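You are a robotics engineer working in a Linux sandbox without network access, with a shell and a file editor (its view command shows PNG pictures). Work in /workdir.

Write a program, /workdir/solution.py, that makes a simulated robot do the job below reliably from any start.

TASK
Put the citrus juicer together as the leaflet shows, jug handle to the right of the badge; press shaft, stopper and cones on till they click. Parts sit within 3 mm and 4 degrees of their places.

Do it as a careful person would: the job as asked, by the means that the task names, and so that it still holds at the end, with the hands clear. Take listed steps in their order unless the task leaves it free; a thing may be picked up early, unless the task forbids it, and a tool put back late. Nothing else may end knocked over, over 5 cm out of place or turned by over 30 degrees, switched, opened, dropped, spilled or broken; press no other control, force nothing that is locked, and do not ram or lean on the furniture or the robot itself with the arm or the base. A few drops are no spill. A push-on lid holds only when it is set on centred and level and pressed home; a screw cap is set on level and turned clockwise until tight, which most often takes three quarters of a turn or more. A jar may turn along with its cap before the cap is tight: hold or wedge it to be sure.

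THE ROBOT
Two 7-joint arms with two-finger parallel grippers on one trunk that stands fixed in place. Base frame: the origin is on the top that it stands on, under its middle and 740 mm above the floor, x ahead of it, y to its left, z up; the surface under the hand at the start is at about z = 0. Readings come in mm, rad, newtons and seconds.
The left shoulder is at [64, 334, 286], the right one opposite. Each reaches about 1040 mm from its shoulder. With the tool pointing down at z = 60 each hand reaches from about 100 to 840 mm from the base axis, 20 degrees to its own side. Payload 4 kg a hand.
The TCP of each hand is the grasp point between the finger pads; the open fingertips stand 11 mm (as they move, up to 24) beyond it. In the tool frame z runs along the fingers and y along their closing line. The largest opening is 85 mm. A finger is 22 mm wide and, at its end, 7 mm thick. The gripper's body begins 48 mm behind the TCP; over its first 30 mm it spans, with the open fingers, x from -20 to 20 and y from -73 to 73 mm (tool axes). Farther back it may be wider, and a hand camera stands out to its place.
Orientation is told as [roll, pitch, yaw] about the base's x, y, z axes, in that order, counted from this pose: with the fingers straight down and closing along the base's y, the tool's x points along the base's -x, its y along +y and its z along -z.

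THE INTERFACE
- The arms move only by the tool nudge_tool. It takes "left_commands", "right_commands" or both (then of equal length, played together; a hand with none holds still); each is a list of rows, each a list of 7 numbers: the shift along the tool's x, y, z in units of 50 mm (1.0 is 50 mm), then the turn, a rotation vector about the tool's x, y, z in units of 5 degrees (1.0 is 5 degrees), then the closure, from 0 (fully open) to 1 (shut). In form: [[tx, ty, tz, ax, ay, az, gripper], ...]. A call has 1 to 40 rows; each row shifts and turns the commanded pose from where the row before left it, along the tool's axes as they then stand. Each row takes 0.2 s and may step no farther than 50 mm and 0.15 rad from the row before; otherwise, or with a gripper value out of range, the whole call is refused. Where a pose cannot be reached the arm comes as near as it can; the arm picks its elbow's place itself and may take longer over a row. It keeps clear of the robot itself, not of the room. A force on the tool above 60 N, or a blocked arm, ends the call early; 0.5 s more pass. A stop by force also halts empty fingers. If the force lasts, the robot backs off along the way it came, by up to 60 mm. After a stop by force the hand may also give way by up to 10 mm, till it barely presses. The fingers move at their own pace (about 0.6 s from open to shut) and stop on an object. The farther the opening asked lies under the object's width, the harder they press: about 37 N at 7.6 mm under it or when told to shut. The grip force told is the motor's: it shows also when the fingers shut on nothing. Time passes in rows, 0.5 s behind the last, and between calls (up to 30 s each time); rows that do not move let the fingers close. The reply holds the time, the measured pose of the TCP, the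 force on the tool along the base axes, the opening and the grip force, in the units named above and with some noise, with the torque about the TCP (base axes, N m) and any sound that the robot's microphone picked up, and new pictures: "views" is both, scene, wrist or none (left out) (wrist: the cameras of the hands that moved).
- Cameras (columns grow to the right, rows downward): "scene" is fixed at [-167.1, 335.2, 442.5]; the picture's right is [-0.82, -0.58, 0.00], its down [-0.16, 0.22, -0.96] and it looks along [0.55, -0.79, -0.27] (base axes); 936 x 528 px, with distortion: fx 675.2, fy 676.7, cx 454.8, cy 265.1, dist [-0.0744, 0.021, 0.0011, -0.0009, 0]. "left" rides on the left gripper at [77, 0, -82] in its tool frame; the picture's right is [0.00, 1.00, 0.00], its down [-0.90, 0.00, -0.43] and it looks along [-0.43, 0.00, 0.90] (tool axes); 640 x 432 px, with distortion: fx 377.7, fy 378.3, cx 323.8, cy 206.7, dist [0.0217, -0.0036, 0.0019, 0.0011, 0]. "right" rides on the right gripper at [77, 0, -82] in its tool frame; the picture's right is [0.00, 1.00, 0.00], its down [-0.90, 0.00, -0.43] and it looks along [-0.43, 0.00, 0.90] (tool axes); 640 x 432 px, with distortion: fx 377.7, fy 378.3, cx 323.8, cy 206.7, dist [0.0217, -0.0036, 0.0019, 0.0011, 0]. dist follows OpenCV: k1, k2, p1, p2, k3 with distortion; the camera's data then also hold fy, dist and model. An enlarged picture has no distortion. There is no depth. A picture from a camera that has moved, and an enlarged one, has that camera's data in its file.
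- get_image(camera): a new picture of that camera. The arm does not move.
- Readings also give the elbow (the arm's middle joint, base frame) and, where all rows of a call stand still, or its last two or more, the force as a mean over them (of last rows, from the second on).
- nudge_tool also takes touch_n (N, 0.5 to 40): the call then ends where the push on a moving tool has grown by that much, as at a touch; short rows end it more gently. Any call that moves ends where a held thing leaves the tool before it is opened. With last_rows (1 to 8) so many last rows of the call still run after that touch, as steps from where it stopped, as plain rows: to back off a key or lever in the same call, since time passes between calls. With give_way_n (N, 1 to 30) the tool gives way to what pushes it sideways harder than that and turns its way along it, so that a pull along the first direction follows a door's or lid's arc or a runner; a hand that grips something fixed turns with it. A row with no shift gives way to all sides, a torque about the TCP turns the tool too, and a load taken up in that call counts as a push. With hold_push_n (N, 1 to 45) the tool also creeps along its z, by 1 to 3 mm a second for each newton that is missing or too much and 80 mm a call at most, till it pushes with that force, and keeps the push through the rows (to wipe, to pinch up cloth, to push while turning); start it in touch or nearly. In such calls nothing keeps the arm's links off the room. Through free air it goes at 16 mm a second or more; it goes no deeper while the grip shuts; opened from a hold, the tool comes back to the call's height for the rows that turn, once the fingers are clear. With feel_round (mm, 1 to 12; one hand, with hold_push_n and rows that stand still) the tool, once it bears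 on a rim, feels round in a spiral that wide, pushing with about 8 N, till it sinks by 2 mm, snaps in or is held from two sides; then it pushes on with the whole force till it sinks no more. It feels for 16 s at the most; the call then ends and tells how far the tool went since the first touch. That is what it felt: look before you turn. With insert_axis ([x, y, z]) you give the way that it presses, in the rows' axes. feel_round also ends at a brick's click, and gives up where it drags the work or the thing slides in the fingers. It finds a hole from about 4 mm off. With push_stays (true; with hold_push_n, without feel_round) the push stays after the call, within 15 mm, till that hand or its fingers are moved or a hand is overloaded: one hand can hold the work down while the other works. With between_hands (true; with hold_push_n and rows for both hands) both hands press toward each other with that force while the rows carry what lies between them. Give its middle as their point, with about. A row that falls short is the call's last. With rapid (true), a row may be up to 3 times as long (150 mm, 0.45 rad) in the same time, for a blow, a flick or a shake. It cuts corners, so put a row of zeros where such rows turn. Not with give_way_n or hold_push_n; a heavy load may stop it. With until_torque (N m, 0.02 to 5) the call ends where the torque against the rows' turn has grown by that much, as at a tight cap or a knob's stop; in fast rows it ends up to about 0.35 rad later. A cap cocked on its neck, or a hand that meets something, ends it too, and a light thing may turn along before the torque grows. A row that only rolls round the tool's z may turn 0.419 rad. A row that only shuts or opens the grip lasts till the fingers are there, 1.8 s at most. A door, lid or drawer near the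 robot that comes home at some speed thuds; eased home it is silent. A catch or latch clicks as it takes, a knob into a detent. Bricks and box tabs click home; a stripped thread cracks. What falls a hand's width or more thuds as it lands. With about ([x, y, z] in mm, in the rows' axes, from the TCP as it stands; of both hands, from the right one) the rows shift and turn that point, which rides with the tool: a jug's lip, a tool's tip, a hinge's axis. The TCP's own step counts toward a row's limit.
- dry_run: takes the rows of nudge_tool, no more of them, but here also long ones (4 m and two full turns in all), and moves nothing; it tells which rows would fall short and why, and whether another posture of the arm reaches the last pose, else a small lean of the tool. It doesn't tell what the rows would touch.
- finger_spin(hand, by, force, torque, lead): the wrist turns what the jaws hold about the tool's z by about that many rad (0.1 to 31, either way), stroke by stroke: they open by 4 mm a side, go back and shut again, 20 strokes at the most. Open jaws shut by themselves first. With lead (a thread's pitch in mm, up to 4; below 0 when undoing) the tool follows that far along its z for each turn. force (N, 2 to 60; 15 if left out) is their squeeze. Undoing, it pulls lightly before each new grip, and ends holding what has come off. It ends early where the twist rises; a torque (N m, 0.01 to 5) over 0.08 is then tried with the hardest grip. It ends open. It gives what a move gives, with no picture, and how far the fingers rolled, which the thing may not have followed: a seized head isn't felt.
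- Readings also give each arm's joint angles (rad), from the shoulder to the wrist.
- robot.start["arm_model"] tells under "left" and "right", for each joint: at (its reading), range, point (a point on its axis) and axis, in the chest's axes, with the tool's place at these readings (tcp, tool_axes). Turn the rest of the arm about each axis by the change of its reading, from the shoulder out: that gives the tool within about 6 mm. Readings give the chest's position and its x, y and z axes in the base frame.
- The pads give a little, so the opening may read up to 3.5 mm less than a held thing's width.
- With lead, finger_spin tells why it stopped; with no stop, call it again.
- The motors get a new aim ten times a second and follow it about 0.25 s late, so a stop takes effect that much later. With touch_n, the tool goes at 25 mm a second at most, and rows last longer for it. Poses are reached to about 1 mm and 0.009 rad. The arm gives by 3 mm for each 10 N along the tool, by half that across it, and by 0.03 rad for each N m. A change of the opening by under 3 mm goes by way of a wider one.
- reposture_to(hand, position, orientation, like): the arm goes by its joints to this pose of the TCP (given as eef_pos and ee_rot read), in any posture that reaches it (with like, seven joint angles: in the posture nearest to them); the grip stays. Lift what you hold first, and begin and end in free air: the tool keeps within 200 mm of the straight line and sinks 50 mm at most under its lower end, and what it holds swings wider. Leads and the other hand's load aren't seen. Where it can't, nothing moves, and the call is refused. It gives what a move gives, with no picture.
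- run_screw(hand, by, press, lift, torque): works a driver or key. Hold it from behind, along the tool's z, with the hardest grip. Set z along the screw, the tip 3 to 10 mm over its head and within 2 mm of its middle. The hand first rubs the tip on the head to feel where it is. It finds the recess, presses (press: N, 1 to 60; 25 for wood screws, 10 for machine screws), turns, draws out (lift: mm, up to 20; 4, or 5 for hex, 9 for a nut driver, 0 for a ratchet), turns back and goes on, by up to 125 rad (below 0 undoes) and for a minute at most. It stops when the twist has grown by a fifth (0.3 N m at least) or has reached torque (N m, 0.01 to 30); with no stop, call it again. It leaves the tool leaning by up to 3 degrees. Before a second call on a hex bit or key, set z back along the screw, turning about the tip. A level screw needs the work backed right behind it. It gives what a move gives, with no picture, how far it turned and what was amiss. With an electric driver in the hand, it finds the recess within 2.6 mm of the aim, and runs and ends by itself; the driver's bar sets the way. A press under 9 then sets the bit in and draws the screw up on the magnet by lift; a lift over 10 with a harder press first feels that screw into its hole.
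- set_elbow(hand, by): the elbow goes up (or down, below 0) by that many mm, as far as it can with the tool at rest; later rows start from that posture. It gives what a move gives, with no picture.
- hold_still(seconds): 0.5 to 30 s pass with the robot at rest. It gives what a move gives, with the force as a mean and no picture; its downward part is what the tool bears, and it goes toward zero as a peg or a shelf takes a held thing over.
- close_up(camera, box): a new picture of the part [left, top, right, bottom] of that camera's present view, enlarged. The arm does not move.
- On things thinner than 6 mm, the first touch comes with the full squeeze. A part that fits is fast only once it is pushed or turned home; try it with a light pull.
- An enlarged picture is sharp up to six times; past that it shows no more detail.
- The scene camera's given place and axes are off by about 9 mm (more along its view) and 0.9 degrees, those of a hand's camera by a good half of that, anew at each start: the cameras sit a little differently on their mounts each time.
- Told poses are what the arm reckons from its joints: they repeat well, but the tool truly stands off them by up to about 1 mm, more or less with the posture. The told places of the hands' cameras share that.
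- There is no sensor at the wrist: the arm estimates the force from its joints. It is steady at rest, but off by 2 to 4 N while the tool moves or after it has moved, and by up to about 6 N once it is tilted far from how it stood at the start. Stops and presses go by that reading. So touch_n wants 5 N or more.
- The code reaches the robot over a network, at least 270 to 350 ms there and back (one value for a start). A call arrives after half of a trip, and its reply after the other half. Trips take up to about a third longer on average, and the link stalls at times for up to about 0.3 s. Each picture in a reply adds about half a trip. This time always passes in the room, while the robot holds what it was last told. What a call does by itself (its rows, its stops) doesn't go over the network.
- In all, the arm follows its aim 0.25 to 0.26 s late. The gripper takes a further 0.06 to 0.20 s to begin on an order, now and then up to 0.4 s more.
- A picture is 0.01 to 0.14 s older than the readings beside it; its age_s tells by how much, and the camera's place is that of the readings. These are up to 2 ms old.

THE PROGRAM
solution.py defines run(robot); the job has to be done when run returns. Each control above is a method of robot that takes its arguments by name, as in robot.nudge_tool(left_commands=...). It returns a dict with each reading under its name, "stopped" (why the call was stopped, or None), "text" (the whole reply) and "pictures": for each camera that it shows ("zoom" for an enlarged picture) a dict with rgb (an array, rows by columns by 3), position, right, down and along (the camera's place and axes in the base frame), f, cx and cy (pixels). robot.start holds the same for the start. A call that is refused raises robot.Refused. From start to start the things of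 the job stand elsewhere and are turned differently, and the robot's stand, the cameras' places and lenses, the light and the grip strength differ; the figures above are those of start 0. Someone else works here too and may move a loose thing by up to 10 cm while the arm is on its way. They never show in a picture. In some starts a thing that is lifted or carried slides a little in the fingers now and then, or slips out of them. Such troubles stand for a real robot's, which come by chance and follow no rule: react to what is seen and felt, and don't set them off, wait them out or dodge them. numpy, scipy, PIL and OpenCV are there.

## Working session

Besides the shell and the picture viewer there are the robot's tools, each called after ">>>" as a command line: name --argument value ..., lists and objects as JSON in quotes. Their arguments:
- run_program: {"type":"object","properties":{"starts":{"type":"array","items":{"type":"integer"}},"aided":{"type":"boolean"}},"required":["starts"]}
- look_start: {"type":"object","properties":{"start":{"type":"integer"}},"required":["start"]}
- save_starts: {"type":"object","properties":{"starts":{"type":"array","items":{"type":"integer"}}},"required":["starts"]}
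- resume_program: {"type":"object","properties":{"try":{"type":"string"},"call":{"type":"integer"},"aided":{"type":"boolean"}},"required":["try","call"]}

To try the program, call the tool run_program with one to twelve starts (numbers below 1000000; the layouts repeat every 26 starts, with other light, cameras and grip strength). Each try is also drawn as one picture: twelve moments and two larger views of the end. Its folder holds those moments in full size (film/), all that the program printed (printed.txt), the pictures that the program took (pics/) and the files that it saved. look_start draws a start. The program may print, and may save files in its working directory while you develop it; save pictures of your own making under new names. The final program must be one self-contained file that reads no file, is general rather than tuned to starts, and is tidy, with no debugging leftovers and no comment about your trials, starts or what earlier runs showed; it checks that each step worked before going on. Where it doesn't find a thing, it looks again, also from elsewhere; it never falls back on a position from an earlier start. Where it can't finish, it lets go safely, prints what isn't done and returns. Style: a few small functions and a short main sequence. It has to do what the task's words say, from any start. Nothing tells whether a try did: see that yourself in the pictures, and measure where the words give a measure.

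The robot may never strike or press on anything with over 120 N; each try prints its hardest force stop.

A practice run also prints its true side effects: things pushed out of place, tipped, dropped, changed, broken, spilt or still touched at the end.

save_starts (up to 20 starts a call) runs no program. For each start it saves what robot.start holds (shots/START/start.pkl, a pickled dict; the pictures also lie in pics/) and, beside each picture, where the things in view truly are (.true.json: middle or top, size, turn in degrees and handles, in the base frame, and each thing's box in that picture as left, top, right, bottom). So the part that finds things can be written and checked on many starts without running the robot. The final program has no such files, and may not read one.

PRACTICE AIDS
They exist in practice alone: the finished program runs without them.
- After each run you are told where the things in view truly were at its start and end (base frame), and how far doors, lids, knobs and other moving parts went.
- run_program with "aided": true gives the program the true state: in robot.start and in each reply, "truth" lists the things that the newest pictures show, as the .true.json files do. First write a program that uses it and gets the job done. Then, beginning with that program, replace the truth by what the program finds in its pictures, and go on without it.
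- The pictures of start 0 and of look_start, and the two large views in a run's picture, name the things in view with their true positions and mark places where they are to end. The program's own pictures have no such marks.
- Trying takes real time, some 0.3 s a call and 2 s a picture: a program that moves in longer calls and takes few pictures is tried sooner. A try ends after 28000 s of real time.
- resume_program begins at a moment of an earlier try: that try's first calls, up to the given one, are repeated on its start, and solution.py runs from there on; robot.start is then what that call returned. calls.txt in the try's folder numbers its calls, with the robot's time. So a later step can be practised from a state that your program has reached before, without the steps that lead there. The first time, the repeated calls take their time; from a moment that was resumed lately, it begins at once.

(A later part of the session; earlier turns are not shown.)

```bash
cd /workdir; sed -n 1,520p solution.py
```

```text
"""Puts the citrus juicer together, part by part, with the two hand cameras.

Lengths are in mm and turns in degrees, joint angles in rad; a pose is a 4 x 4 matrix in the base frame.
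"""
from contextlib import suppress
from dataclasses import dataclass, replace
from functools import cached_property
from itertools import islice, product

import cv2
import numpy as np
from numpy.linalg import inv, norm
from scipy.optimize import least_squares
from scipy.spatial.distance import cdist
from scipy.spatial.transform import Rotation


class Setback(Exception):
    """A step did not work."""


# ---------------------------------------------------------------- poses

def shift(x=0.0, y=0.0, z=0.0):
    pose = np.eye(4)
    pose[:3, 3] = x, y, z
    return pose


def turn(x=0.0, y=0.0, z=0.0):
    pose = np.eye(4)
    pose[:3, :3] = cv2.Rodrigues(np.radians([x, y, z], dtype=float))[0]
    return pose


def nudged(change):
    return shift(*change[:3]) @ turn(*change[3:])


def moved(pose, points):
    return np.asarray(points) @ pose[:3, :3].T + pose[:3, 3]


def turn_of(pose):
    return Rotation.from_matrix(pose[:3, :3]).as_rotvec(degrees=True)


def change_between(pose, other):
    """The shift and the turn, in the pose's axes, that lead to the other pose."""
    change = inv(pose) @ other
    return np.r_[change[:3, 3], turn_of(change)]


def is_near(pose, other, mm, degrees):
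    change = change_between(pose, other)
    return norm(change[:3]) < mm and norm(change[3:]) < degrees


def heading(vector):
    return np.degrees(np.arctan2(vector[1], vector[0]))


def yaw_of(pose):
    return heading(pose[:, 1]) - 90


def lean_of(pose):
    return np.degrees(np.arccos(np.clip(pose[2, 2], -1, 1)))


def is_fallen(pose):
    return lean_of(pose) > 20


def wrapped(angle, period=360):
    return (angle + period / 2) % period - period / 2


def unit(vectors):
    return vectors / np.maximum(norm(vectors, axis=-1, keepdims=True), 1e-9)


def grid(xs, ys, zs=(0,)):
    return np.stack(np.meshgrid(xs, ys, zs, indexing="ij"), -1).reshape(-1, 3).astype(float)


def span(reach, step):
    return np.arange(-reach, reach + step / 2, step)


DOWN = turn(y=180)


# ---------------------------------------------------------------- the parts

class Turned:
    """A solid of revolution of one colour. Its (radius, height) profile runs anticlockwise;
    at the `blunt` heights its corners show no edge."""
    CELL = 0.25

    def __init__(self, colour, profile, place=shift(), blunt=()):
        self.colour, self.profile, self.place, self.blunt = colour, np.array(profile, float), place, blunt
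        self.section = np.zeros((self.profile.max(0)[::-1] / self.CELL + 3).astype(int), np.uint8)
        cv2.fillPoly(self.section, [np.int32(np.round(self.profile / self.CELL + (0, 1)))], 1)
        self.section = cv2.erode(self.section, np.ones((3, 3)))
        self.hull = np.vstack([self.ring(r, z, 13) for r, z in cv2.convexHull(np.float32(profile))[:, 0] if r])

    def holds(self, points):
        x, y, z = np.moveaxis(moved(inv(self.place), points) / self.CELL, -1, 0)
        rows, columns = self.section.shape
        return self.section[np.clip(z + 1.5, 0, rows - 1).astype(int),
                            np.clip(np.hypot(x, y) + 0.5, 0, columns - 1).astype(int)] > 0

    def filling(self, count):
        """Points spread through the solid."""
        cells = np.argwhere(self.section)
        z, r = cells[np.linspace(0, len(cells) - 1, count).astype(int)].T * self.CELL
        angle = 2.4 * np.arange(count)
        return moved(self.place, np.c_[r * np.cos(angle), r * np.sin(angle), z])

    def ring(self, r, z, count):
        angle = np.linspace(0, 2 * np.pi, count)
        return moved(self.place, np.c_[r * np.cos(angle), r * np.sin(angle), np.full(count, z)])

    def lines(self, eye):
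        """Its sharp rings, and its outline as seen from the eye."""
        eye = moved(inv(self.place), eye)
        for (r, z), (r2, z2) in zip(self.profile, np.roll(self.profile, -1, 0)):
            if r and z not in self.blunt:
                yield self.ring(r, z, int(np.clip(3 * r, 24, 80)))
            facing = (r + (r2 - r) / (z2 - z) * (eye[2] - z)) / (norm(eye[:2]) + 1e-9) if z2 > z else 1
            for side in (-1, 1) if abs(facing) < 0.9 else ():
                angle = np.arctan2(eye[1], eye[0]) + side * np.arccos(facing)
                ends = np.outer([r, r2], [np.cos(angle), np.sin(angle), 0]) + np.outer([z, z2], [0, 0, 1])
                yield moved(self.place, np.linspace(*ends, 2 + int((z2 - z) / 2)))


class Shape:
    """Turned solids, and coloured patches (grids of points) that show how the part is turned."""

    def __init__(self, *solids, patches=()):
        self.solids, self.patches = solids, patches
        centred = tuple(s for s in solids if norm(s.place[:2, 2:]) < 1e-6)
        self.core = self if centred == solids and not patches else Shape(*centred)
        self.pieces = [s.hull for s in solids] + [p.reshape(-1, 3) for _, p in patches]
        self.hull = np.vstack(self.pieces)
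        self.radius, self.top = norm(self.hull[:, :2], axis=1).max(), self.hull[:, 2].max()
        self.middle = np.array([0, 0, self.top / 2])
        self.colours = [(s.colour, s.filling(40)) for s in solids] + [(c, p.reshape(-1, 3)) for c, p in patches]

    def topped(self, other, place):
        """This shape with the other one on it."""
        solids = [(s, s.place) for s in self.solids] + [(s, place @ s.place) for s in other.solids]
        return Shape(*(Turned("mixed", s.profile, at, s.blunt) for s, at in solids), patches=self.patches)

    def lying(self, tilt):
        """The pose in which it lies on the table at this tilt, with its middle over the origin."""
        pose = turn(y=tilt) @ shift(*-self.middle)
        return shift(z=-moved(pose, self.hull)[:, 2].min()) @ pose

    def drums(self, pose):
        """Drums that cover the shape. A drum is an upright cylinder (x, y, z, radius, half height, padding)."""
        if is_fallen(pose):
            return np.array([[*point, 4, 4, 0] for point in moved(pose, np.vstack([self.hull, self.colours[0][1]]))])
        outer = [p for p in self.pieces if norm(p[:, :2], axis=1).max() > self.core.radius + 1]
        pieces = [moved(pose, p) for p in [s.hull for s in self.core.solids] + outer]
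        middles = [(p.min(0) + p.max(0)) / 2 for p in pieces]
        return np.array([[*m, norm((p - m)[:, :2], axis=1).max(), np.ptp(p[:, 2]) / 2, 0] for p, m in zip(pieces, middles)])

    def hides(self, points, eye):
        rays = points[:, None] + unit(eye - points)[:, None] * np.arange(1, 140, 1.5)[:, None]
        return np.any([solid.holds(rays).any(1) for solid in self.solids], 0)

    def edges(self, eye):
        """Points on the edges that the eye sees, and the edges' directions."""
        lines = [line for solid in self.solids for line in solid.lines(eye)]
        lines += [line for _, p in self.patches for line in (p[0], p[-1], p[:, 0], p[:, -1])]
        points = np.vstack([(line[1:] + line[:-1]) / 2 for line in lines])
        ways = unit(np.vstack([np.diff(line, axis=0) for line in lines]))
        seen = ~self.hides(points, eye)
        return points[seen], ways[seen]


@dataclass(eq=False)
class Part:
    name: str
    shape: Shape
    seat: tuple = (0, 0, 0)     # where its foot belongs, in the frame of the juicer's base
    onto: "Part" = None         # the part that it has to be lined up with
    entry: float = 0            # how far above its seat it is free of the juicer
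    short: float = 2.5          # how far above its seat it is guided well enough to be let go
    width: float = 0            # between the fingers
    tips: float = 0             # height of the fingertips over its foot
    rim: float = 0              # radius of the wall by which a wide part is held
    lean: float = 48            # how far the hand may lean to take it
    clicks: bool = False
    period: float = 0           # turn after which it looks the same; 0 for a round part
    leeway: float = 180         # how far it may have turned since it was last seen
    falls: tuple = ()           # the tilts at which it may lie when it has tipped over, the usual one first


def badge():
    angle, z = np.meshgrid(np.radians(span(30, 3)), np.linspace(20.3, 48.7, 15))
    r = 69.9 - 0.115 * z
    return np.dstack([r * np.sin(angle), -r * np.cos(angle), z])


def blade(side):
    return grid(side * np.linspace(14, 45, 16), span(1.9, 1.9), [9]).reshape(16, 3, 3)


SPOUT = -77
BASE = Part("juicer base", Shape(
    Turned("grey", [(0, 0), (67, 0), (69, 4), (62, 64), (61.9, 70), (57.8, 70), (56.6, 68), (56.6, 62), (19, 62),
                    (19, 70), (15.6, 70), (14.7, 68.5), (14.7, 62), (0, 62)], blunt=(0, 64, 68, 68.5, 62)),
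    patches=[("orange", badge())]), period=360)
SHAFT = Part("drive shaft", Shape(
    Turned("grey", [(0, 0), (12.5, 0), (14, 1.5), (14, 11.4), (6, 12), (6, 101.8), (4.1, 104), (0, 104)],
           blunt=(0, 12))),
    (0, 0, 62), BASE, entry=8, width=12, tips=74, clicks=True, falls=(95, 80, 66, 110))
JUG = Part("juice jug", Shape(
    Turned("grey", [(6.8, 12), (50.5, 12), (50.5, 0), (55.5, 0), (55.5, 11), (60, 11.5), (60, 70), (57, 70),
                    (57, 15), (10.6, 15), (10.6, 60), (6.8, 60)], blunt=(11,)),
    Turned("grey", [(0, 36), (11, 36), (11, 61), (7.8, 61), (7, 43), (0, 43)], shift(SPOUT), blunt=(43,)),
    Turned("orange", [(0, 66), (6, 66), (6, 86), (0, 86)], shift(z=59) @ turn(y=90), blunt=(66, 86))),
    (0, 0, 62), SHAFT, entry=104, width=21, tips=40, lean=24, period=360)
STOPPER = Part("spout stopper", Shape(
    Turned("orange", [(0, 0), (5, 0), (6.3, 1.5), (6.3, 7), (11, 7.5), (11, 20.3), (9.6, 22), (0, 22)], blunt=(0, 7))),
    (SPOUT, 0, 116), JUG, entry=7, width=22, tips=9.5, clicks=True, falls=(90, 180, 56, 64))
SIEVE = Part("fine juice sieve", Shape(
    Turned("grey", [(11.6, 0), (55.5, 0), (55.5, 12.9), (62.8, 13), (62.8, 26.7), (60, 27), (60, 15.4), (53, 15.5),
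                    (53, 2.4), (11.6, 2.5)], blunt=(12.9, 15.4, 2.4))),
    (0, 0, 119), SHAFT, entry=47, width=3, tips=17, rim=61.4, lean=24)
STRAINER = Part("pulp strainer", Shape(
    Turned("orange", [(7.6, 0), (51.5, 0), (51.5, 6.9), (58.8, 7), (58.8, 33.8), (55.8, 33.8), (55.8, 9.9),
                      (48.8, 10), (48.8, 2.4), (7.6, 2.5)], blunt=(6.9, 9.9, 2.4))),
    (0, 0, 127), SIEVE, entry=39, width=3, tips=21.5, rim=57.3, lean=24)
WIPER = Part("pulp wiper", Shape(
    Turned("green", [(6.6, 0), (13, 0), (13, 16), (6.6, 16)]), patches=[("green", blade(-1)), ("green", blade(1))]),
    (0, 0, 130), SHAFT, entry=36, width=26, tips=3, period=180)
SMALL_CONE = Part("small reamer cone", Shape(
    Turned("yellow", [(0, 0), (26, 0), (26, 2.6), (21, 3), (21, 13), (17, 24), (10.5, 34), (3.5, 39.5), (0, 40)],
           blunt=(3, 24, 34, 39.5))),
    (0, 0, 147), SHAFT, entry=19, width=42, tips=4.5, clicks=True, falls=(115,))
LARGE_CONE = Part("large reamer cone", Shape(
    Turned("grey", [(0, 0), (29, 0), (29, 13), (26.5, 26), (20, 39), (6, 52), (0, 53)], blunt=(26, 39, 52))),
    (0, 0, 150), SMALL_CONE, entry=37, short=12, width=58, tips=2, clicks=True, falls=(119, 134, 101))
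COVER = Part("dust cover", Shape(
    Turned("grey", [(0, 0), (62.8, 0), (62.8, 8), (59.5, 9), (55, 35), (49, 44), (36, 55), (0, 55)], blunt=(9, 35, 44)),
    Turned("orange", [(0, 55), (11.7, 55), (11.7, 71.5), (10.4, 73), (0, 73)])),
    (0, 0, 155), STRAINER, entry=48, width=23, tips=57.5)
STEPS = [SHAFT, JUG, STOPPER, SIEVE, STRAINER, WIPER, SMALL_CONE, LARGE_CONE, COVER]


# ---------------------------------------------------------------- seeing

# Log ratios red/green and green/blue, less those of the table top.
TINTS = [("wood", 0, 0), ("grey", -0.16, -0.22), ("grey", -0.27, -0.45), ("blue", -0.47, -0.68),
         ("orange", 0.3, 0.12), ("orange", 0.42, 0.65), ("yellow", -0.02, 0.8), ("green", -0.55, 0.25),
         ("red", 0.5, -0.27)]
LEAFLET_SLOPE = 0.52
MOUNT = shift(77, 0, -82) @ turn(y=-25.49) @ turn(z=90)
IN_PLACE, CLOSE_BY, NEARBY = (grid(span(reach, 0.75), span(reach, 0.75)) for reach in (0, 1.5, 12))


def fingertips(opening):
    """How far the fingertips stand beyond the TCP."""
    return np.sqrt(57 ** 2 - (opening / 2 - 5.5) ** 2) - 32.8


class View:
    """A picture of a hand camera, with the pose of the tool when it was taken."""

    def __init__(self, picture, arm):
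        self.arm, self.tool, self.opening = arm, arm.pose.copy(), arm.opening
        axes = np.c_[picture["right"], picture["down"], picture["along"]]
        self.tool[:3, :3] = Rotation.from_matrix(axes).as_matrix() @ MOUNT[:3, :3].T
        self.focal = np.array([picture["f"], picture.get("fy", picture["f"])])
        self.centre = np.array([picture["cx"], picture["cy"]])
        rgb = np.ascontiguousarray(picture["rgb"])
        if "dist" in picture:
            matrix = np.vstack([np.c_[np.diag(self.focal), self.centre], [0, 0, 1]])
            rgb = cv2.undistort(rgb, matrix, np.array(picture["dist"], float))
        self.size = np.array(rgb.shape[1::-1])
        self.rgb = cv2.GaussianBlur(rgb.astype(np.float32), (0, 0), 0.9)

    @property
    def camera(self):
        return self.tool @ self.arm.mount

    @property
    def eye(self):
        return self.camera[:3, 3]

    def project(self, points):
        local = moved(inv(self.camera), points)
        return local[..., :2] / np.maximum(local[..., 2:], 1) * self.focal + self.centre

    def scale(self, point):
        """Pixels to the mm."""
        return self.focal[0] / max(moved(inv(self.camera), point)[2], 50)

    def across(self, points, ways):
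        """The pixels of edge points, and the edges' normals there."""
        pixels = self.project(points)
        return pixels, unit(self.project(points + 0.1 * ways) - pixels)[..., ::-1] * (1, -1)

    @staticmethod
    def read(image, pixels):
        flat = np.float32(pixels).reshape(-1, 2)
        block = np.resize(flat, (len(flat) // 1024 + 1, 1024, 2))
        values = cv2.remap(image, block, None, cv2.INTER_LINEAR).reshape(-1, *image.shape[2:])
        return values[:len(flat)].reshape(pixels.shape[:-1] + image.shape[2:])

    @cached_property
    def free(self):
        """1 where no finger is in the picture."""
        mask = np.pad(np.ones(self.size[::-1] - 8, np.float32), 4)
        inner, tip = self.opening / 2, fingertips(self.opening)
        for side, (x, y, front, back) in product((-1, 1), ((12, 9, 1.5, -42), (13, 14, -8, -50), (20, 45, -36, -70))):
            corners = grid((-x, x), (side * (inner - 1), side * (inner + y)), (tip + front, tip + back))
            cv2.fillConvexPoly(mask, cv2.convexHull(np.int32(self.project(moved(self.tool, corners)))), 0)
        return mask

    @cached_property
    def masks(self):
        """For each colour, 1 where the picture shows it."""
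        tint = -np.diff(np.log(self.rgb + 6), axis=2)
        wood = tint[(np.abs(tint - (0.21, 0.3)) < (0.11, 0.16)).all(2)]
        tint -= np.median(wood, 0) if len(wood) > 10000 else (0.21, 0.3)
        nearest = np.argmin([((tint - t[1:]) ** 2).sum(2) for t in TINTS], 0)
        names = np.array([t[0] for t in TINTS])
        return {name: (names == name)[nearest] * self.free for name in names} | {"mixed": (nearest > 0) * self.free}

    @cached_property
    def grain(self):
        """The direction of the edges, as a doubled angle whose length is 1 on a clear edge."""
        image = np.log(self.rgb + 15)
        x, y = (cv2.Sobel(image, -1, *d, scale=1 / 8) for d in ((1, 0), (0, 1)))
        tensor = np.dstack([(x * x - y * y).sum(2), (2 * x * y).sum(2), (x * x + y * y).sum(2)])
        tensor = cv2.GaussianBlur(tensor, (0, 0), self.focal[0] / 600)
        return tensor[..., :2] / (tensor[..., 2:] + 4e-4) * self.free[..., None]


def seen_edges(view, shape, pose, others=()):
    """The shape's edges that neither it nor one of the other (shape, pose) hides."""
    points, ways = shape.edges(moved(inv(pose), view.eye))
    for other, place in others:
        seen = ~other.hides(moved(inv(place) @ pose, points), moved(inv(place), view.eye))
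        points, ways = points[seen], ways[seen]
    return points, ways


def match_edges(view, shape, pose, reach, others=()):
    """Pairs model edge points with picture edges up to `reach` mm away; also gives the share that found one."""
    points, ways = seen_edges(view, shape, pose, others)
    pixels, normals = view.across(moved(pose, points), ways @ pose[:3, :3].T)
    before_fingers = (moved(inv(view.tool) @ pose, points) * (1, 0, -1) > (13, -1, -35)).all(1)
    inside = ((pixels > 6) & (pixels < view.size - 6)).all(1)
    keep = inside & (before_fingers | (view.read(view.free, pixels) > 0.9))
    points, pixels, normals = points[keep], pixels[keep], normals[keep]
    width = max(reach * view.scale(moved(pose, shape.middle)), 1.8)
    steps = np.linspace(-width, width, 41)
    line = pixels[:, None] + steps[:, None] * normals[:, None]
    ahead = normals[:, None, ::-1] * (1.5, -1.5)
    rise = norm(sum(view.read(view.rgb, line + k * ahead + normals[:, None])
                    - view.read(view.rgb, line + k * ahead - normals[:, None]) for k in (-1, 0, 1)), axis=2) / 3
    peaks = (rise[:, 1:-1] >= rise[:, :-2]) & (rise[:, 1:-1] >= rise[:, 2:]) & (rise[:, 1:-1] > 3)
    best = (peaks * rise[:, 1:-1] * np.exp(-(steps[1:-1] / width) ** 2)).argmax(1) + 1
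    found = peaks.any(1)
    return points[found], (pixels + steps[best, None] * normals)[found], normals[found], found.sum() / max(len(found), 25)


def misfit(view, pose, points, pixels, normals):
    return ((view.project(moved(pose, points)) - pixels) * normals).sum(1)


def fit(view, shape, pose, frame, spread, others=()):
    """Draws the shape onto the picture's edges; it may shift and turn in `frame` by about `spread`.
    Gives its pose, and how well the picture agrees, up to 1."""
    def placed(x):
        return frame @ nudged(x * spread) @ inv(frame) @ pose

    x, spread, support = np.zeros(6), np.array(spread, float), 0
    for reach in (2, 1.3, 0.9, 0.6, 0.6):
        *pairs, support = match_edges(view, shape, placed(x), reach, others)
        scale = max(0.4 * reach * view.scale(pose[:3, 3]), 0.6)
        x = least_squares(lambda x: np.r_[softened(misfit(view, placed(x), *pairs) / scale), 2 * x], x, max_nfev=8).x
    return placed(x), support * edge_match(view, shape, placed(x), IN_PLACE, others, due=0.2)[0]


def softened(errors):
    return np.sign(errors) * np.sqrt(np.log1p(errors ** 2))


def colour_match(view, colours, pose, shifts):
    """For each shift of the pose: the share of the right colour, and the share that is in view."""
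    right, seen = [], []
    for colour, points in colours:
        pixels = view.project(moved(pose, points) + shifts[:, None])
        seen.append(view.read(view.free, pixels).mean(1))
        right.append(view.read(view.masks[colour], pixels).mean(1))
    return np.sum(right, 0) / (np.sum(seen, 0) + 1e-6), np.mean(seen, 0)


def edge_match(view, shape, pose, shifts, others=(), due=0.7):
    """For each shift of the pose: how well the picture's edges run along the shape's, up to 1 if the due share is in view."""
    (points, ways), scores = seen_edges(view, shape, pose, others), []
    for batch in np.array_split(shifts, len(shifts) // 1000 + 1):
        pixels, normals = view.across(moved(pose, points[::2]) + batch[:, None], ways[::2] @ pose[:3, :3].T)
        x, y = np.moveaxis(normals, -1, 0)
        agree = (view.read(view.grain, pixels) * np.stack([x * x - y * y, 2 * x * y], -1)).sum((1, 2))
        scores.append(agree / np.maximum(view.read(view.free, pixels).sum(1), due * len(points) / 2 + 1))
    return np.concatenate(scores)


def track(view, shape, pose, shifts, spread, others=(), turns=(0,)):
    """Fits the shape, beginning with the shift and the turn about the vertical that suit the picture best."""
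    middle = shift(*moved(pose, shape.middle))
    poses = [middle @ turn(z=angle) @ inv(middle) @ pose for angle in turns]
    scores = np.array([edge_match(view, shape, pose, shifts, others) for pose in poses])
    pose = shift(*shifts[scores.max(0).argmax()]) @ poses[scores.max(1).argmax()]
    return fit(view, shape, pose, shift(*moved(pose, shape.middle)) @ turn(z=yaw_of(pose)), spread, others)


def swivel(view, shape, pose):
    return track(view, shape, pose, CLOSE_BY, (1, 1, 0, 0, 0, 2), turns=span(21, 0.75))[0]


def trust(view, points):
    """Near views from straight above count the most."""
    rays = view.eye - points
    return unit(rays)[..., 2] ** 4 * (500 / norm(rays, axis=-1)) ** 2


def table_around(view, shape, pose, shifts):
    """For each shift of the pose: the share of bare table just outside the shape's outline."""
    angles, hull = np.arange(14) * np.pi / 7, moved(pose, shape.hull)
    rays = (hull.mean(0) + shifts - view.eye)[:, None]
    ways = unit(np.cross(rays, np.c_[np.cos(angles), np.sin(angles)] @ view.camera[:3, :2].T))
    outermost = (ways @ unit(hull + shifts[:, None] - view.eye).swapaxes(1, 2)).argmax(2)
    pixels = view.project(hull[outermost] + 7 * ways + shifts[:, None])
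    return view.read(view.masks["wood"], pixels).sum(1) / np.maximum(view.read(view.free, pixels).sum(1), 9)


def blob_match(view, shape, pose, shifts):
    """For each shift of the pose: how well colours and outline agree, up to 1, and the view's weight."""
    right, seen = colour_match(view, shape.colours, pose, shifts)
    likely = (right > 0.5) & (seen > 0.6)
    right[likely] *= 0.1 + 0.9 * table_around(view, shape, pose, shifts[likely])
    return right * likely, trust(view, pose[:3, 3] + shifts) * (seen > 0.6) * seen ** 4


def search(views, shape, pose, shifts):
    """Where, among the shifts of the pose, the views show the shape on the table: poses, with scores up to 1."""
    blobs, weights = np.swapaxes([blob_match(view, shape, pose, shifts) for view in views], 0, 1)
    promise = (blobs * np.sqrt(weights / (weights.max(0) + 1e-3))).max(0)
    finds = []
    while len(finds) < 6 and promise.max(initial=0) > 0.2:
        i = promise.argmax()
        promise[norm(shifts - shifts[i], axis=1) < max(shape.radius, 25)] = 0
        near, chosen = shifts[i] + grid(span(15, 1.5), span(15, 1.5)), np.argsort(-weights[:, i])[:4]
        chosen, there = chosen[weights[chosen, i] > 0], shift(*shifts[i]) @ pose
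        scores = np.array([blob_match(views[k], shape, pose, near)[0]
                           * edge_match(views[k], shape, there, near - shifts[i]) for k in chosen])
        votes = weights[chosen, i] * scores.max(1).clip(1e-3)
        finds.append((shift(*near[scores[votes.argmax()].argmax()]) @ pose, votes.sum() / weights[chosen, i].sum()))
    return finds


def facing(views, part, pose):
    """The pose, turned about its axis to where the views show the badge, the handle or a blade; and its share in view."""
    colour, points = part.shape.colours[-1]
    angles = np.arange(-part.leeway, part.leeway, 3)
    ring = np.array([moved(turn(z=angle), points[::2]) for angle in angles])
    right = seen = 0
    for view in views:
        shown = ~part.shape.core.hides(ring.reshape(-1, 3), moved(inv(pose), view.eye)).reshape(ring.shape[:2])
        pixels = view.project(moved(pose, ring))
        right += (view.read(view.masks[colour], pixels) * shown).mean(1)
        seen += (view.read(view.free, pixels) * shown).mean(1)
    score = right - 0.2 * seen
    offsets = wrapped(angles - angles[score.argmax()])
    weights = np.maximum(score - 0.8 * score.max(), 0) * (np.abs(offsets) < 30) + 1e-9
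    angle = angles[score.argmax()] + np.average(offsets, weights=weights)
    return pose @ turn(z=wrapped(angle, part.period)), right[score.argmax()]


def share_of(views, colour, points):
    """How many of the views that see each point show the colour there, and how many see it."""
    pixels = [view.project(points) for view in views]
    return (sum(view.read(view.masks[colour], p) for view, p in zip(views, pixels)),
            sum(view.read(view.free, p) for view, p in zip(views, pixels)))


def leaflet_match(views, candidates):
    """For each (x, y, heading) of the middle of a leaflet's lower edge: how well the views agree, up to 1."""
    sheet = grid([0], span(200, 25), (10, 35, 110))
    beside = np.r_[grid([0], (-245, -220, 220, 245), (10, 25, 40, 55)), grid((-10, -30), span(200, 25))]
    turns, scores = Rotation.from_euler("z", candidates[:, 2:], degrees=True).as_matrix().swapaxes(1, 2), []
    for colour, points in (("grey", sheet), ("wood", beside)):
        points[:, 0] += LEAFLET_SLOPE * points[:, 2]
        right, seen = share_of(views, colour, points @ turns + (candidates * (1, 1, 0))[:, None])
        scores.append((right + 0.15) / (seen + 0.2))
    return np.hstack(scores).mean(1)


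def find_leaflet(views, base):
    """The pose of the leaflet that stands behind the juicer's base, and its score up to 1."""
    x, y, angle = grid(np.arange(100, 500, 20), span(260, 20), span(70, 7)).T
    spots = (x + 1j * y) * np.exp(1j * np.radians(angle)) + complex(*base[:2, 3])
    candidates = np.c_[spots.real, spots.imag, angle]
    for step in (16, 8, 4, 2):
        leaders = candidates[np.argsort(leaflet_match(views, candidates))[-12:]]
        candidates = np.vstack(leaders[:, None] + step * grid(span(2, 1), span(2, 1), span(0.3, 0.15)))
    scores = leaflet_match(views, candidates)
    x, y, angle = candidates[scores > scores.max() - 0.005].mean(0)
    return shift(x, y) @ turn(z=angle), scores.max()
```

```bash
cd /workdir; sed -n 520,1000p solution.py
```

```text
def fit_mount(arm, shape, sightings):
    """Corrects the camera's place on the hand so that all (view, pose) show the shape at one spot, and gives that."""
    pairs = [match_edges(view, shape, pose, 0.8)[:3] for view, pose in sightings]
    first = shift(*sightings[0][1][:2, 3])

    def misfits(x):
        arm.mount = MOUNT @ nudged(x[:6])
        pose = shift(x[6], x[7]) @ first @ np.diag([1 + x[8] / 100] * 2 + [1, 1])
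        return np.concatenate([misfit(view, pose, *pair) / view.scale(pose[:3, 3]) for (view, _), pair in zip(sightings, pairs)])

    x, spread = np.zeros(9), np.array([4, 4, 4, 0.5, 0.5, 0.5, 30, 30, 0.5])
    for scale in (5, 0.2):
        x = least_squares(lambda x: np.r_[softened(misfits(x) / scale), x / spread], x).x
    arm.mount = MOUNT @ nudged(x[:6])
    return shift(x[6], x[7]) @ first


# ---------------------------------------------------------------- the arms

UPPER_ARM, FOREARM, HAND = 420.8, 314.4, 309.5


def balls(frame, rows):
    """Drums for balls (x, y, z, radius) that are given in the frame."""
    rows = np.array(rows, float)
    return np.c_[moved(frame, rows[:, :3]), np.zeros((len(rows), 2)), rows[:, 3]]


def hand_balls(opening):
    """Balls that cover the fingers, the camera and the wrist."""
    half, tip = opening / 2, fingertips(opening)
    side = [(x, half + 3.5, tip - back, 6) for x in (-6.5, 6.5) for back in (5, 15)]
    side += [(0, half + 6, tip - 28, 12), (0, half + 15, tip - 44, 15), (0, 37 + 0.55 * half, -43 - 0.4 * half, 13),
             (0, 53 + 0.13 * half, -64 - 0.55 * half, 13), (0, 12 + 0.5 * half, -58, 21), (55, 28, -148, 24)]
    middle = [(82, 0, -94, 24), (-35, 0, -110, 22), *((0, 0, z, 43 - z / 60) for z in range(-105, -310, -28))]
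    return np.r_[side, np.multiply(side, (1, -1, 1, 1)), middle]


class Arm:
    """One arm with its gripper and its camera."""

    def __init__(self, robot, side):
        self.robot, self.side, self.mount, self.closure = robot, side, MOUNT, 0.0
        self.shoulder = np.array([60, 330 if side == "left" else -330, 286.0])
        self.signs = np.array((-1, 1, 1, 1, 1, 1, 1) if side == "left" else (1, 1, -1, 1, -1, 1, -1))
        self.load, self.hold = None, None       # the part in the fingers, and its pose in the tool frame
        self.sighted = None
        self.snaps = self.pops = 0              # catches heard closing, and springing open
        self.note(robot.start)
        self.aim = self.home = self.pose

    def note(self, reply):
        position, angles, self.opening, joints = (
            np.array(reply[f"{self.side}_{key}"]) for key in ("eef_pos", "ee_rot", "width", "joint angles"))
        self.pose = shift(*position) @ turn(*Rotation.from_euler("xyz", angles).as_rotvec(degrees=True)) @ DOWN
        self.joints = joints * self.signs
        return self.listen(reply)

    def listen(self, reply):
        heard = " ".join(line for line in reply["text"].splitlines() if line.startswith("heard"))
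        self.snaps, self.pops = self.snaps + heard.count("snap"), self.pops + heard.count("pop")
        return reply

    def bearing(self, pose):
        return heading(pose[:3, 3] - self.shoulder)

    def distance(self, pose):
        return norm(pose[:2, 3] - self.shoulder[:2])

    def aloft(self, bearing, yaw=180, reach=320):
        """A pose high over the table, with the upper arm about upright."""
        return shift(*self.shoulder[:2]) @ turn(z=bearing) @ shift(reach, 0, 430) @ turn(z=yaw) @ DOWN

    def posture(self, pose):
        """The joint angles that reach the pose with the elbow up, or None."""
        wrist = moved(pose, (0, 0, -HAND)) - self.shoulder
        if not 255 < norm(wrist) < 724:
            return None
        elbow = np.arccos((wrist @ wrist - UPPER_ARM ** 2 - FOREARM ** 2) / (2 * UPPER_ARM * FOREARM))
        swing = np.arctan2(wrist[1], wrist[0])
        lean = np.arctan2(norm(wrist[:2]), wrist[2]) - np.arcsin(FOREARM * np.sin(elbow) / norm(wrist))
        hand = turn(y=-np.degrees(lean + elbow)) @ turn(z=-np.degrees(swing)) @ pose
        twist = wrapped(heading(hand[:, 2]), 180) if abs(hand[1, 2]) > 0.02 else 0
        hand = turn(z=-twist) @ hand
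        joints = np.r_[swing, lean, 0, elbow, np.radians(twist), np.arctan2(*hand[::2, 2]), np.arctan2(*-hand[1, :2])]
        return joints if (np.abs(joints) < (2.2, 2.1, 1, 2.5, 2, 1.98, 2.9)).all() else None

    def links(self, joints):
        """The poses of the forearm and the tool."""
        swing, lean, _, bend, twist, pitch, roll = np.degrees(joints)
        elbow = shift(*self.shoulder) @ turn(z=swing) @ turn(y=lean) @ shift(z=UPPER_ARM) @ turn(y=bend)
        return elbow, elbow @ shift(z=FOREARM) @ turn(z=twist) @ turn(y=pitch) @ turn(z=roll + 180) @ shift(z=HAND)

    def drums(self, joints, opening):
        """Drums that cover the forearm, the hand and its load."""
        elbow, tool = self.links(joints)
        forearm = balls(elbow, [(0, 0, z, 58) for z in np.linspace(0, FOREARM, 6)])
        load = [self.load.shape.drums(tool @ self.hold)] if self.load else []
        return np.vstack([forearm, balls(tool, hand_balls(opening)), *load])

    def raised(self, pose, height, least=0):
        """The pose at that height or above, drawn toward the middle of the arm's range by the least share or as needed."""
        inward = unit((self.shoulder - pose[:3, 3]) * (1, 1, 0)) * (self.distance(pose) - 330)
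        poses = (shift(*share * inward) @ shift(z=max(height - pose[2, 3], 0)) @ pose for share in np.linspace(least, 1, 21))
        return next((p for p in poses if self.posture(p) is not None), pose)

    def route(self, poses, step):
        """The postures that the arm passes as it goes by its joints from pose to pose, about `step` apart."""
        postures = [self.joints if joints is None else joints for joints in map(self.posture, poses)]
        return [joints for start, end in zip(postures, postures[1:])
                for joints in np.linspace(start, end, 2 + int(np.abs(end - start).max() / step))]

    def travel(self, pose):
        """Goes to the pose by the joints; if the robot refuses that, along the same route in short straight lines."""
        angles = Rotation.from_matrix((pose @ DOWN)[:3, :3]).as_euler("xyz")
        try:
            reply = self.robot.reposture_to(hand=self.side, position=pose[:3, 3].tolist(), orientation=angles.tolist(),
                                            like=(self.posture(pose) * self.signs).tolist())
            arrived = not self.note(reply)["stopped"]
            self.aim = pose if is_near(self.pose, pose, 3, 2) else self.pose
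        except self.robot.Refused:
            stages = [self.links(joints)[1] for joints in self.route([self.aim, pose], 0.25)[1:-1]]
            arrived = all(self.slide(stage, step=12) for stage in stages + [pose])
        if not arrived:
            raise Setback("the hand has met something or lost its load")

    def play(self, rows, **options):
        commands = [[*map(float, row / np.repeat((50, 5), 3)), self.closure] for row in rows]
        return self.note(self.robot.nudge_tool(**{f"{self.side}_commands": commands}, **options))

    def slide(self, pose, step=20, **options):
        """Goes to the pose in a straight line, `step` mm a row. Tells whether it got there."""
        start, change = self.aim, change_between(self.aim, pose)
        count = int(min(max(norm(change[:3]) / step, norm(change[3:]) / 5), 39)) + 1
        rows, reached = [], start
        for share in np.arange(1, count + 1) / count:
            row = change_between(reached, start @ nudged(share * change))
            rows.append(np.r_[row[:3].round(1), row[3:].round(2)])      # the robot rounds each row like this
            reached = reached @ nudged(rows[-1])
        arrived = not self.play(rows, **options)["stopped"] and is_near(self.pose, pose, 10, 4)
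        if not arrived:
            line = unit((pose - start)[:3, 3])
            pose = shift(*line * (line @ (self.pose - pose)[:3, 3])) @ pose
        self.aim = pose if arrived or is_near(self.pose, pose, 1.5, 1) else self.pose
        return arrived

    def lower(self, pose, force=7):
        """Goes straight down to the pose, slowly enough to stop at a light touch. Tells whether it touched."""
        stages = np.arange(0, max(self.aim[2, 3] - pose[2, 3] - 4, 1), 32)[::-1]
        return not all(self.slide(shift(z=height) @ pose, step=0.9, touch_n=force) for height in stages)

    def dab(self, stroke):
        """Goes ahead by the stroke, and back at once."""
        if self.play(np.outer((stroke, -stroke), (0, 0, 1, 0, 0, 0)))["stopped"]:
            self.aim = self.pose
            raise Setback("the fingers have met something hard")

    def grip(self, opening):
        self.closure = float(np.clip(1 - opening / 85, 0, 1))
        self.play(np.zeros((3, 6)))

    def look(self):
        return View(self.listen(self.robot.get_image(camera=self.side))["pictures"][self.side], self)

    def zoom(self, shape, pose, margin=6):
        """An enlarged picture of the shape."""
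        wide = self.robot.start["pictures"][self.side]
        local, size = moved(inv(self.pose @ self.mount) @ pose, shape.hull), np.array(wide["rgb"].shape[1::-1])
        low, high = ((local[:, :2] + m) / local[:, 2:] * wide["f"] + (wide["cx"], wide["cy"]) for m in (-margin, margin))
        box = np.r_[np.clip(low.min(0), 0, size - 40), np.clip(high.max(0), 40, size)]
        return View(self.listen(self.robot.close_up(camera=self.side, box=box.astype(int).tolist()))["pictures"]["zoom"], self)


# ---------------------------------------------------------------- the table

# The robot's fixed parts: the arms' posts, and the mast with its foot and plate.
POSTS = np.array([(60, 330, 170, 52, 170, 0), (60, -330, 170, 52, 170, 0), (0, 0, 20, 50, 20, 0), (0, 0, 65, 40, 25, 0),
                  *((x, y, 102, 15, 10, 0) for x in range(57, -100, -17) for y in (-12, 12)),
                  *((12 - z / 5, 0, z, 26, 25, 0) for z in range(130, 800, 50))], float)
KIT_REACH = 460     # the kit lies up to this far to the left of its leaflet


def gap_between(drums, others):
    sideways = cdist(drums[:, :2], others[:, :2]) - drums[:, 3:4] - others[:, 3]
    upward = np.abs(drums[:, 2:3] - others[:, 2]) - drums[:, 4:5] - others[:, 4]
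    gaps = np.where(np.minimum(sideways, upward) > 0, np.hypot(sideways, upward), np.maximum(sideways, upward))
    return (gaps - drums[:, 5:] - others[:, 5]).min()


class Bench:
    """The two arms and what they know of the table. One arm works while the other waits at its home."""

    def __init__(self, robot):
        self.arms = [Arm(robot, "left"), Arm(robot, "right")]
        self.arm = self.arms[1]
        for arm, other in self.arms, self.arms[::-1]:       # toward the other hand is away from the walls
            arm.home = arm.aloft(arm.bearing(shift(*80 * unit((other.pose - arm.pose)[:3, 3])) @ arm.pose))
        self.juicer = replace(BASE)             # grows by each part
        self.places = {}                        # of the juicer and the loose parts
        self.touched, self.fitted = set(), []
        self.lost_catches = 0                   # open, and not to be closed by pressing
        self.leaflet = self.front = self.back = self.right = None

    @property
    def calibrated(self):
        return [arm for arm in self.arms if arm.mount is not MOUNT]

    def seat(self, part):
        return self.places[self.juicer] @ shift(*part.seat)

    def note_fitted(self, part):
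        self.fitted.append(part)
        self.places.pop(part, None)
        self.juicer.shape = self.juicer.shape.topped(part.shape, shift(*part.seat))
        self.juicer.leeway = 24                 # farther round, the jug's handle would pass for the badge

    def note_table(self, views, leaflet):
        """Finds the table's edges, in the leaflet's frame. Walls stand at the back and on the right."""
        self.leaflet, xs, ys = leaflet, np.arange(-900, 500, 10), np.arange(-900, 500, 10)
        wood, seen = share_of(views, "wood", moved(self.leaflet, grid(xs, ys)))
        bare = cv2.morphologyEx(np.uint8(wood > 0.6 * seen + 0.3).reshape(len(xs), -1), cv2.MORPH_OPEN, np.ones((5, 5)))
        self.front, self.back = xs[bare.sum(1) > 8][[0, -1]]
        self.right = ys[bare.sum(0) > 8][0]

    def open_spots(self, spots):
        """Those of the spots where a part of the kit can lie."""
        x, y, _ = moved(inv(self.leaflet), spots).T
        under_leaflet = (np.abs(y) < 210) & (x > 0)
        return spots[(x > self.front) & (x < self.back) & ~under_leaflet & (cdist(spots[:, :2], POSTS[:3, :2]).min(1) > 60)]

    def things(self, ignore=()):
        sheet = grid([21], span(200, 25), np.arange(10, 270, 20))
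        sheet[:, 0] += LEAFLET_SLOPE * sheet[:, 2]
        return np.vstack([POSTS, np.c_[moved(self.leaflet, sheet), np.full((len(sheet), 3), (20, 10, 0))],
                          *(part.shape.drums(pose) for part, pose in self.places.items() if part not in ignore)])

    def obstacles(self, arm, ignore=()):
        other = self.arms[arm is self.arms[0]]
        return np.vstack([self.things(ignore), other.drums(other.posture(other.home), 85), (*other.shoulder[:2], 500, 60, 200, 0)])

    def clearance(self, drums, obstacles):
        x, y, z = moved(inv(self.leaflet), drums[:, :3]).T
        walls = (np.minimum(self.back - x, y - self.right) - drums[:, 3] - drums[:, 5]).min() - 10
        return min(walls, gap_between(drums, obstacles)) if (z + 2 > drums[:, 5]).all() else -50

    def route_clearance(self, arm, poses):
        obstacles = self.obstacles(arm, [arm.load])
        return min(self.clearance(arm.drums(joints, arm.opening), obstacles) for joints in arm.route(poses, 0.04))

    def ranked(self, options, opening, ignore=(), least=3):
        """Of the options (cost, arm, poses, ...), those whose poses are reached with room to spare, the best first."""
        obstacles, ranking = {arm: self.obstacles(arm, ignore) for arm in self.arms}, []
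        for cost, arm, poses, *rest in options:
            postures = [arm.posture(pose) for pose in poses]
            if any(joints is None for joints in postures):
                continue
            room = min(self.clearance(arm.drums(joints, opening), obstacles[arm]) for joints in postures)
            effort = np.abs(postures[0] - arm.joints).max() + 5 * abs(postures[0][4]) + 15 * (arm is not self.arm)
            if room > least:
                ranking.append((cost + effort + np.interp(room, (-15, -3, 0, 5, 15, 30), (400, 150, 60, 30, 15, 9)), arm, poses, *rest))
        return sorted(ranking, key=lambda option: option[0])

    def choose_home(self, arm):
        """Swings the arm's home outward as far as the walls allow."""
        side = np.sign(arm.shoulder[1])
        for bearing in np.arange(side * arm.bearing(arm.home), 70, 5):
            pose = arm.aloft(side * bearing)
            if self.clearance(arm.drums(arm.posture(pose), 85), POSTS) < 40:
                break
            arm.home = pose

    def go(self, arm, goal):
        """Takes the tool to the goal, over whatever stands in its way."""
        if arm is not self.arm:
            self.go(self.arm, self.arm.home)
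            self.arm = arm
        if is_near(arm.aim, goal, 1, 1):
            return
        if arm.posture(goal) is None:
            raise Setback("the hand does not reach that far")
        at_ends = min(self.route_clearance(arm, [pose, pose]) for pose in (arm.aim, goal))
        detours = [[], *([arm.aloft(arm.bearing(pose))] for pose in (goal, arm.aim))]
        for detour, room, share, height in product(detours, (25, 6), (0, 0.4, 1), range(0, 460, 30)):
            route = [arm.raised(arm.aim, height, share), *detour, arm.raised(goal, height, share), goal]
            if self.route_clearance(arm, [arm.aim] + route) > min(room, at_ends - 2):
                break
        else:
            raise Setback("there is no free way for the hand")
        for pose in route:
            if not is_near(arm.aim, pose, 1, 1):
                arm.travel(pose)

    def look_at(self, point, distance, arms=None, side=(0, 0, 0)):
        """Takes a camera to where it looks down on the point, from that side if one is given."""
        options = []
        for arm, yaw, tilt, nearer in product(arms or self.arms, range(0, 360, 20), (0, -40, -20, 20, 40, 60), (0, 0.2, 0.35)):
            yaw += arm.bearing(shift(*point))
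            sight = MOUNT[:3, 3] + distance * (1 - nearer) * np.array([-0.31, 0, 0.95])
            pose = shift(*point) @ turn(z=yaw) @ DOWN @ turn(y=tilt) @ shift(*-sight)
            cost = abs(tilt) / 3 + 40 * nearer - 90 * np.tanh(3 * unit(moved(pose, MOUNT[:3, 3]) - point) @ side)
            options.append((cost + 25 * (arm not in self.calibrated), arm, [pose]))
        for _, arm, (pose,) in self.ranked(options, 85):
            self.go(arm, pose)
            return arm.look()
        raise Setback("no camera can be taken to the spot")


# ---------------------------------------------------------------- finding things

TABLE = grid(np.arange(-150, 800, 6), span(1300, 6))
SIDEWAYS = (2, 2, 0, 0, 0, 0)


def sweep(arm, reach):
    """Pictures all round, from high above the hand's starting place."""
    poses = [arm.aloft(arm.bearing(arm.home), yaw, reach) for yaw in range(36, 360, 72)]
    for pose in poses[::-1] if arm.posture(poses[0])[6] * arm.joints[6] < 0 else poses:
        arm.travel(pose)
        yield arm.look()


def candidates(views, part, rests, spots):
    """Where among the spots the views may show the part in one of these poses: (score, part, pose), the best first."""
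    wood, seen = share_of(views, "wood", spots + (0, 0, 8))
    return sorted(((score, part, pose) for rest in rests
                   for pose, score in search(views, part.shape.core, rest, spots[seen - wood > 0.5])), key=lambda find: -find[0])


def is_vacant(part, pose, places):
    return all(gap_between(part.shape.core.drums(pose), other.shape.drums(place)) > -10
               for other, place in places.items() if other is not part)


def take_stock(bench, views, parts, spots):
    """Notes where among the spots the views show these parts standing. The clearest finds claim their places first."""
    finds = [find for part in parts for find in candidates(views, part, [turn(z=yaw_of(bench.places.get(part, shift())))], spots)]
    taken = {part: pose for part, pose in bench.places.items() if part not in parts}
    for score, part, pose in sorted(finds, key=lambda find: -find[0]):
        if score > 0.42 and part not in taken and is_vacant(part, pose, taken):
            turned, shown = facing(views, part, pose) if part.period else (pose, 0)
            taken[part] = bench.places[part] = turned if shown > 0.15 else pose
    return all(part in taken for part in parts)


def rests(part, tilts):
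    """The part upright, and tipped over to all sides."""
    return [shift()] + [turn(z=yaw) @ part.shape.lying(tilt) for tilt in tilts for yaw in range(0, 360, 15 if tilt < 180 else 360)]


def settle(view, part, place, shifts, others=()):
    """Fits a part that rests on the table."""
    if not is_fallen(place):
        return track(view, part.shape, place, shifts, SIDEWAYS, others)
    return track(view, part.shape, place, shifts, (2, 2, 0, 0, 2, 3), others, span(9, 1.5 if part is SHAFT else 4.5))


def examine(bench, part, guess):
    """Looks closely how the part rests near the guessed pose. Gives its pose, and how well the picture agrees."""
    middle = shift(*moved(guess, part.shape.middle))
    view = bench.look_at(middle[:3, 3], 240)
    finds = candidates([view], part, rests(part, part.falls), spots_near(bench, middle, 25))
    view = bench.arm.zoom(part.shape, guess, 25)
    return max((settle(view, part, pose, NEARBY / 3) for _, _, pose in finds[:26]), key=lambda found: found[1], default=(guess, 0))


def find_dropped(bench, views, part, spots):
    """Notes where among the spots, and how, a part lies that may have tipped over."""
    guesses = [pose for score, _, pose in candidates(views, part, rests(part, part.falls[:1]), spots)
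               if score > 0.15 and is_vacant(part, pose, bench.places)]
    for _ in range(3):
        if guesses:
            pose, agreement = examine(bench, part, guesses[0])
            if agreement > 0.48:
                bench.places[part] = pose
                return True
            guesses = [guess for guess in guesses if apart(part, guess, guesses[0]) > 30]
    return False


def spots_near(bench, pose, reach):
    return bench.open_spots(TABLE[norm(TABLE[:, :2] - pose[:2, 3], axis=1) < reach])


def kit_spots(bench, reach=KIT_REACH):
    leftward = moved(inv(bench.leaflet), TABLE)[:, 1]
    return bench.open_spots(TABLE[(leftward > bench.right) & (leftward < reach)])


def hunt(bench, part):
    """Looks for a part round its last place, then from spot after spot over the kit. Tells whether it found it."""
    last, views = bench.places.get(part), []
    rounds = [] if last is None else [(last[:3, 3] * (1, 1, 0), spots_near(bench, last, 200))]
    rounds += [(point, kit_spots(bench)) for point in moved(bench.leaflet, grid((-280, -120), (0, 280, -280)))]
    rounds += [(moved(bench.leaflet, (-200, KIT_REACH, 0)), kit_spots(bench, KIT_REACH + 110))]
    for point, spots in rounds:
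        views.append(bench.look_at(point, 460))
        if find_dropped(bench, views[-1:], part, spots) if part.falls and part in bench.touched else take_stock(bench, views, [part], spots):
            return True
    return False


def apart(part, pose, other):
    return norm(moved(pose, part.shape.middle) - moved(other, part.shape.middle))


def measure(bench, part, play=9, least=0.2, shifts=NEARBY):
    """Refines the part's place with an enlarged picture, and gives that picture."""
    place, arm = bench.places[part], bench.arm
    view, load = arm.zoom(part.shape, place, 12), [(arm.load.shape, arm.pose @ arm.hold)] if arm.load else []
    pose, agreement = settle(view, part, place, shifts, load)
    sight = unit(moved(pose, part.shape.middle) - view.eye)
    if sight[2] > -0.35:        # so flat a view does not tell the distance
        pose = shift(*sight * (sight @ (place - pose)[:3, 3])) @ pose
    if agreement < least or apart(part, place, pose) > play:
        raise Setback(f"the {part.name} is not where it was")
    bench.places[part] = pose
    return view


def calibration_poses(bench, arm, part):
    """Poses from which the camera sees the part from all sides, near and far."""
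    top = shift(*bench.places[part][:2, 3], part.shape.top) @ turn(z=arm.bearing(bench.places[part]))
    poses = [top @ turn(z=yaw) @ DOWN @ shift(x, y, -z) for yaw, x, y, z in (
        (40, 0, 0, 50), (80, 0, 70, 170), (140, 0, -25, 50), (180, -60, -50, 170), (220, 0, 25, 50), (280, 0, -70, 170), (320, 0, 0, 50))]
    return [pose for pose in poses if bench.ranked([(0, arm, [pose])], 120)]


def calibration_choices(bench, arm):
    choices = {part: calibration_poses(bench, arm, part) for part, place in bench.places.items()
               if not is_fallen(place) and place[2, 3] < 3}
    return {part: poses for part, poses in choices.items() if len(poses) > 3}


def calibrate(bench, arm):
    """Works out how the camera sits on the hand."""
    if not (choices := calibration_choices(bench, arm)):
        raise Setback("the camera has nothing to be checked on")
    part = max(choices, key=lambda part: len(choices[part]) + part.shape.core.radius / 30 - (part is COVER))
    shape, place, views = part.shape.core, shift(*bench.places[part][:2, 3]), []
    for pose in choices[part]:
        bench.go(arm, pose)
        views.append(arm.zoom(shape, place, 15))
    for shifts in grid(span(27, 1.5), span(27, 1.5), span(18, 3)), IN_PLACE:
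        place = fit_mount(arm, shape, [(view, track(view, shape, place, shifts, (3, 3, 5, 0.5, 0.5, 0))[0]) for view in views])
    if min(match_edges(view, shape, place, 0.8)[3] for view in views) < 0.55:
        arm.mount = MOUNT
        take_stock(bench, [bench.look_at(place[:3, 3], 460)], [part], spots_near(bench, place, 150))
        raise Setback("the camera's pictures do not agree")


def find_badge(bench):
    """Measures how the juicer is turned, from the side of its badge; the more looks fail, the poorer a view will do."""
    juicer, corners = bench.juicer, badge()[0, [0, -1]]
    for look, angle in enumerate((0, 0, 0, 70, 0, -70, 0, 180, 0, 0)):
        place = bench.places[juicer] @ turn(z=angle)
        view = bench.look_at(moved(place, (0, -50, 35)), 200 + juicer.shape.top, side=-place[:3, 1])
        turned, shown = facing([view], juicer, bench.places[juicer])
        squareness = (unit(moved(inv(turned), view.eye) - corners) * unit(corners * (1, 1, 0.4))).sum(1)
        if shown > 0.15:
            bench.places[juicer] = turned
        if shown > 0.3 and squareness.mean() > 0.2 or look > 1 and shown > 0.15 and squareness.max() > 0.3 - 0.03 * look:
            view = bench.arm.zoom(juicer.shape, turned, 20)
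            found, agreement = settle(view, juicer, turned, 2 * NEARBY)
            if agreement > 0.3:
                bench.places[juicer] = shift(*turned[:3, 3]) @ turn(z=yaw_of(swivel(view, BASE.shape, found)))
                return
    raise Setback("the badge is nowhere to be seen")


def find_juicer(bench):
    hunt(bench, bench.juicer)
    find_badge(bench)
    bench.look_at(moved(bench.places[bench.juicer], (0, 0, bench.juicer.shape.top)), 200, bench.calibrated)
    measure(bench, bench.juicer, play=13)


def survey(bench):
    """Finds the juicer's base, the leaflet, the walls and the parts."""
    views = []
    for reach in (320, 430):
```

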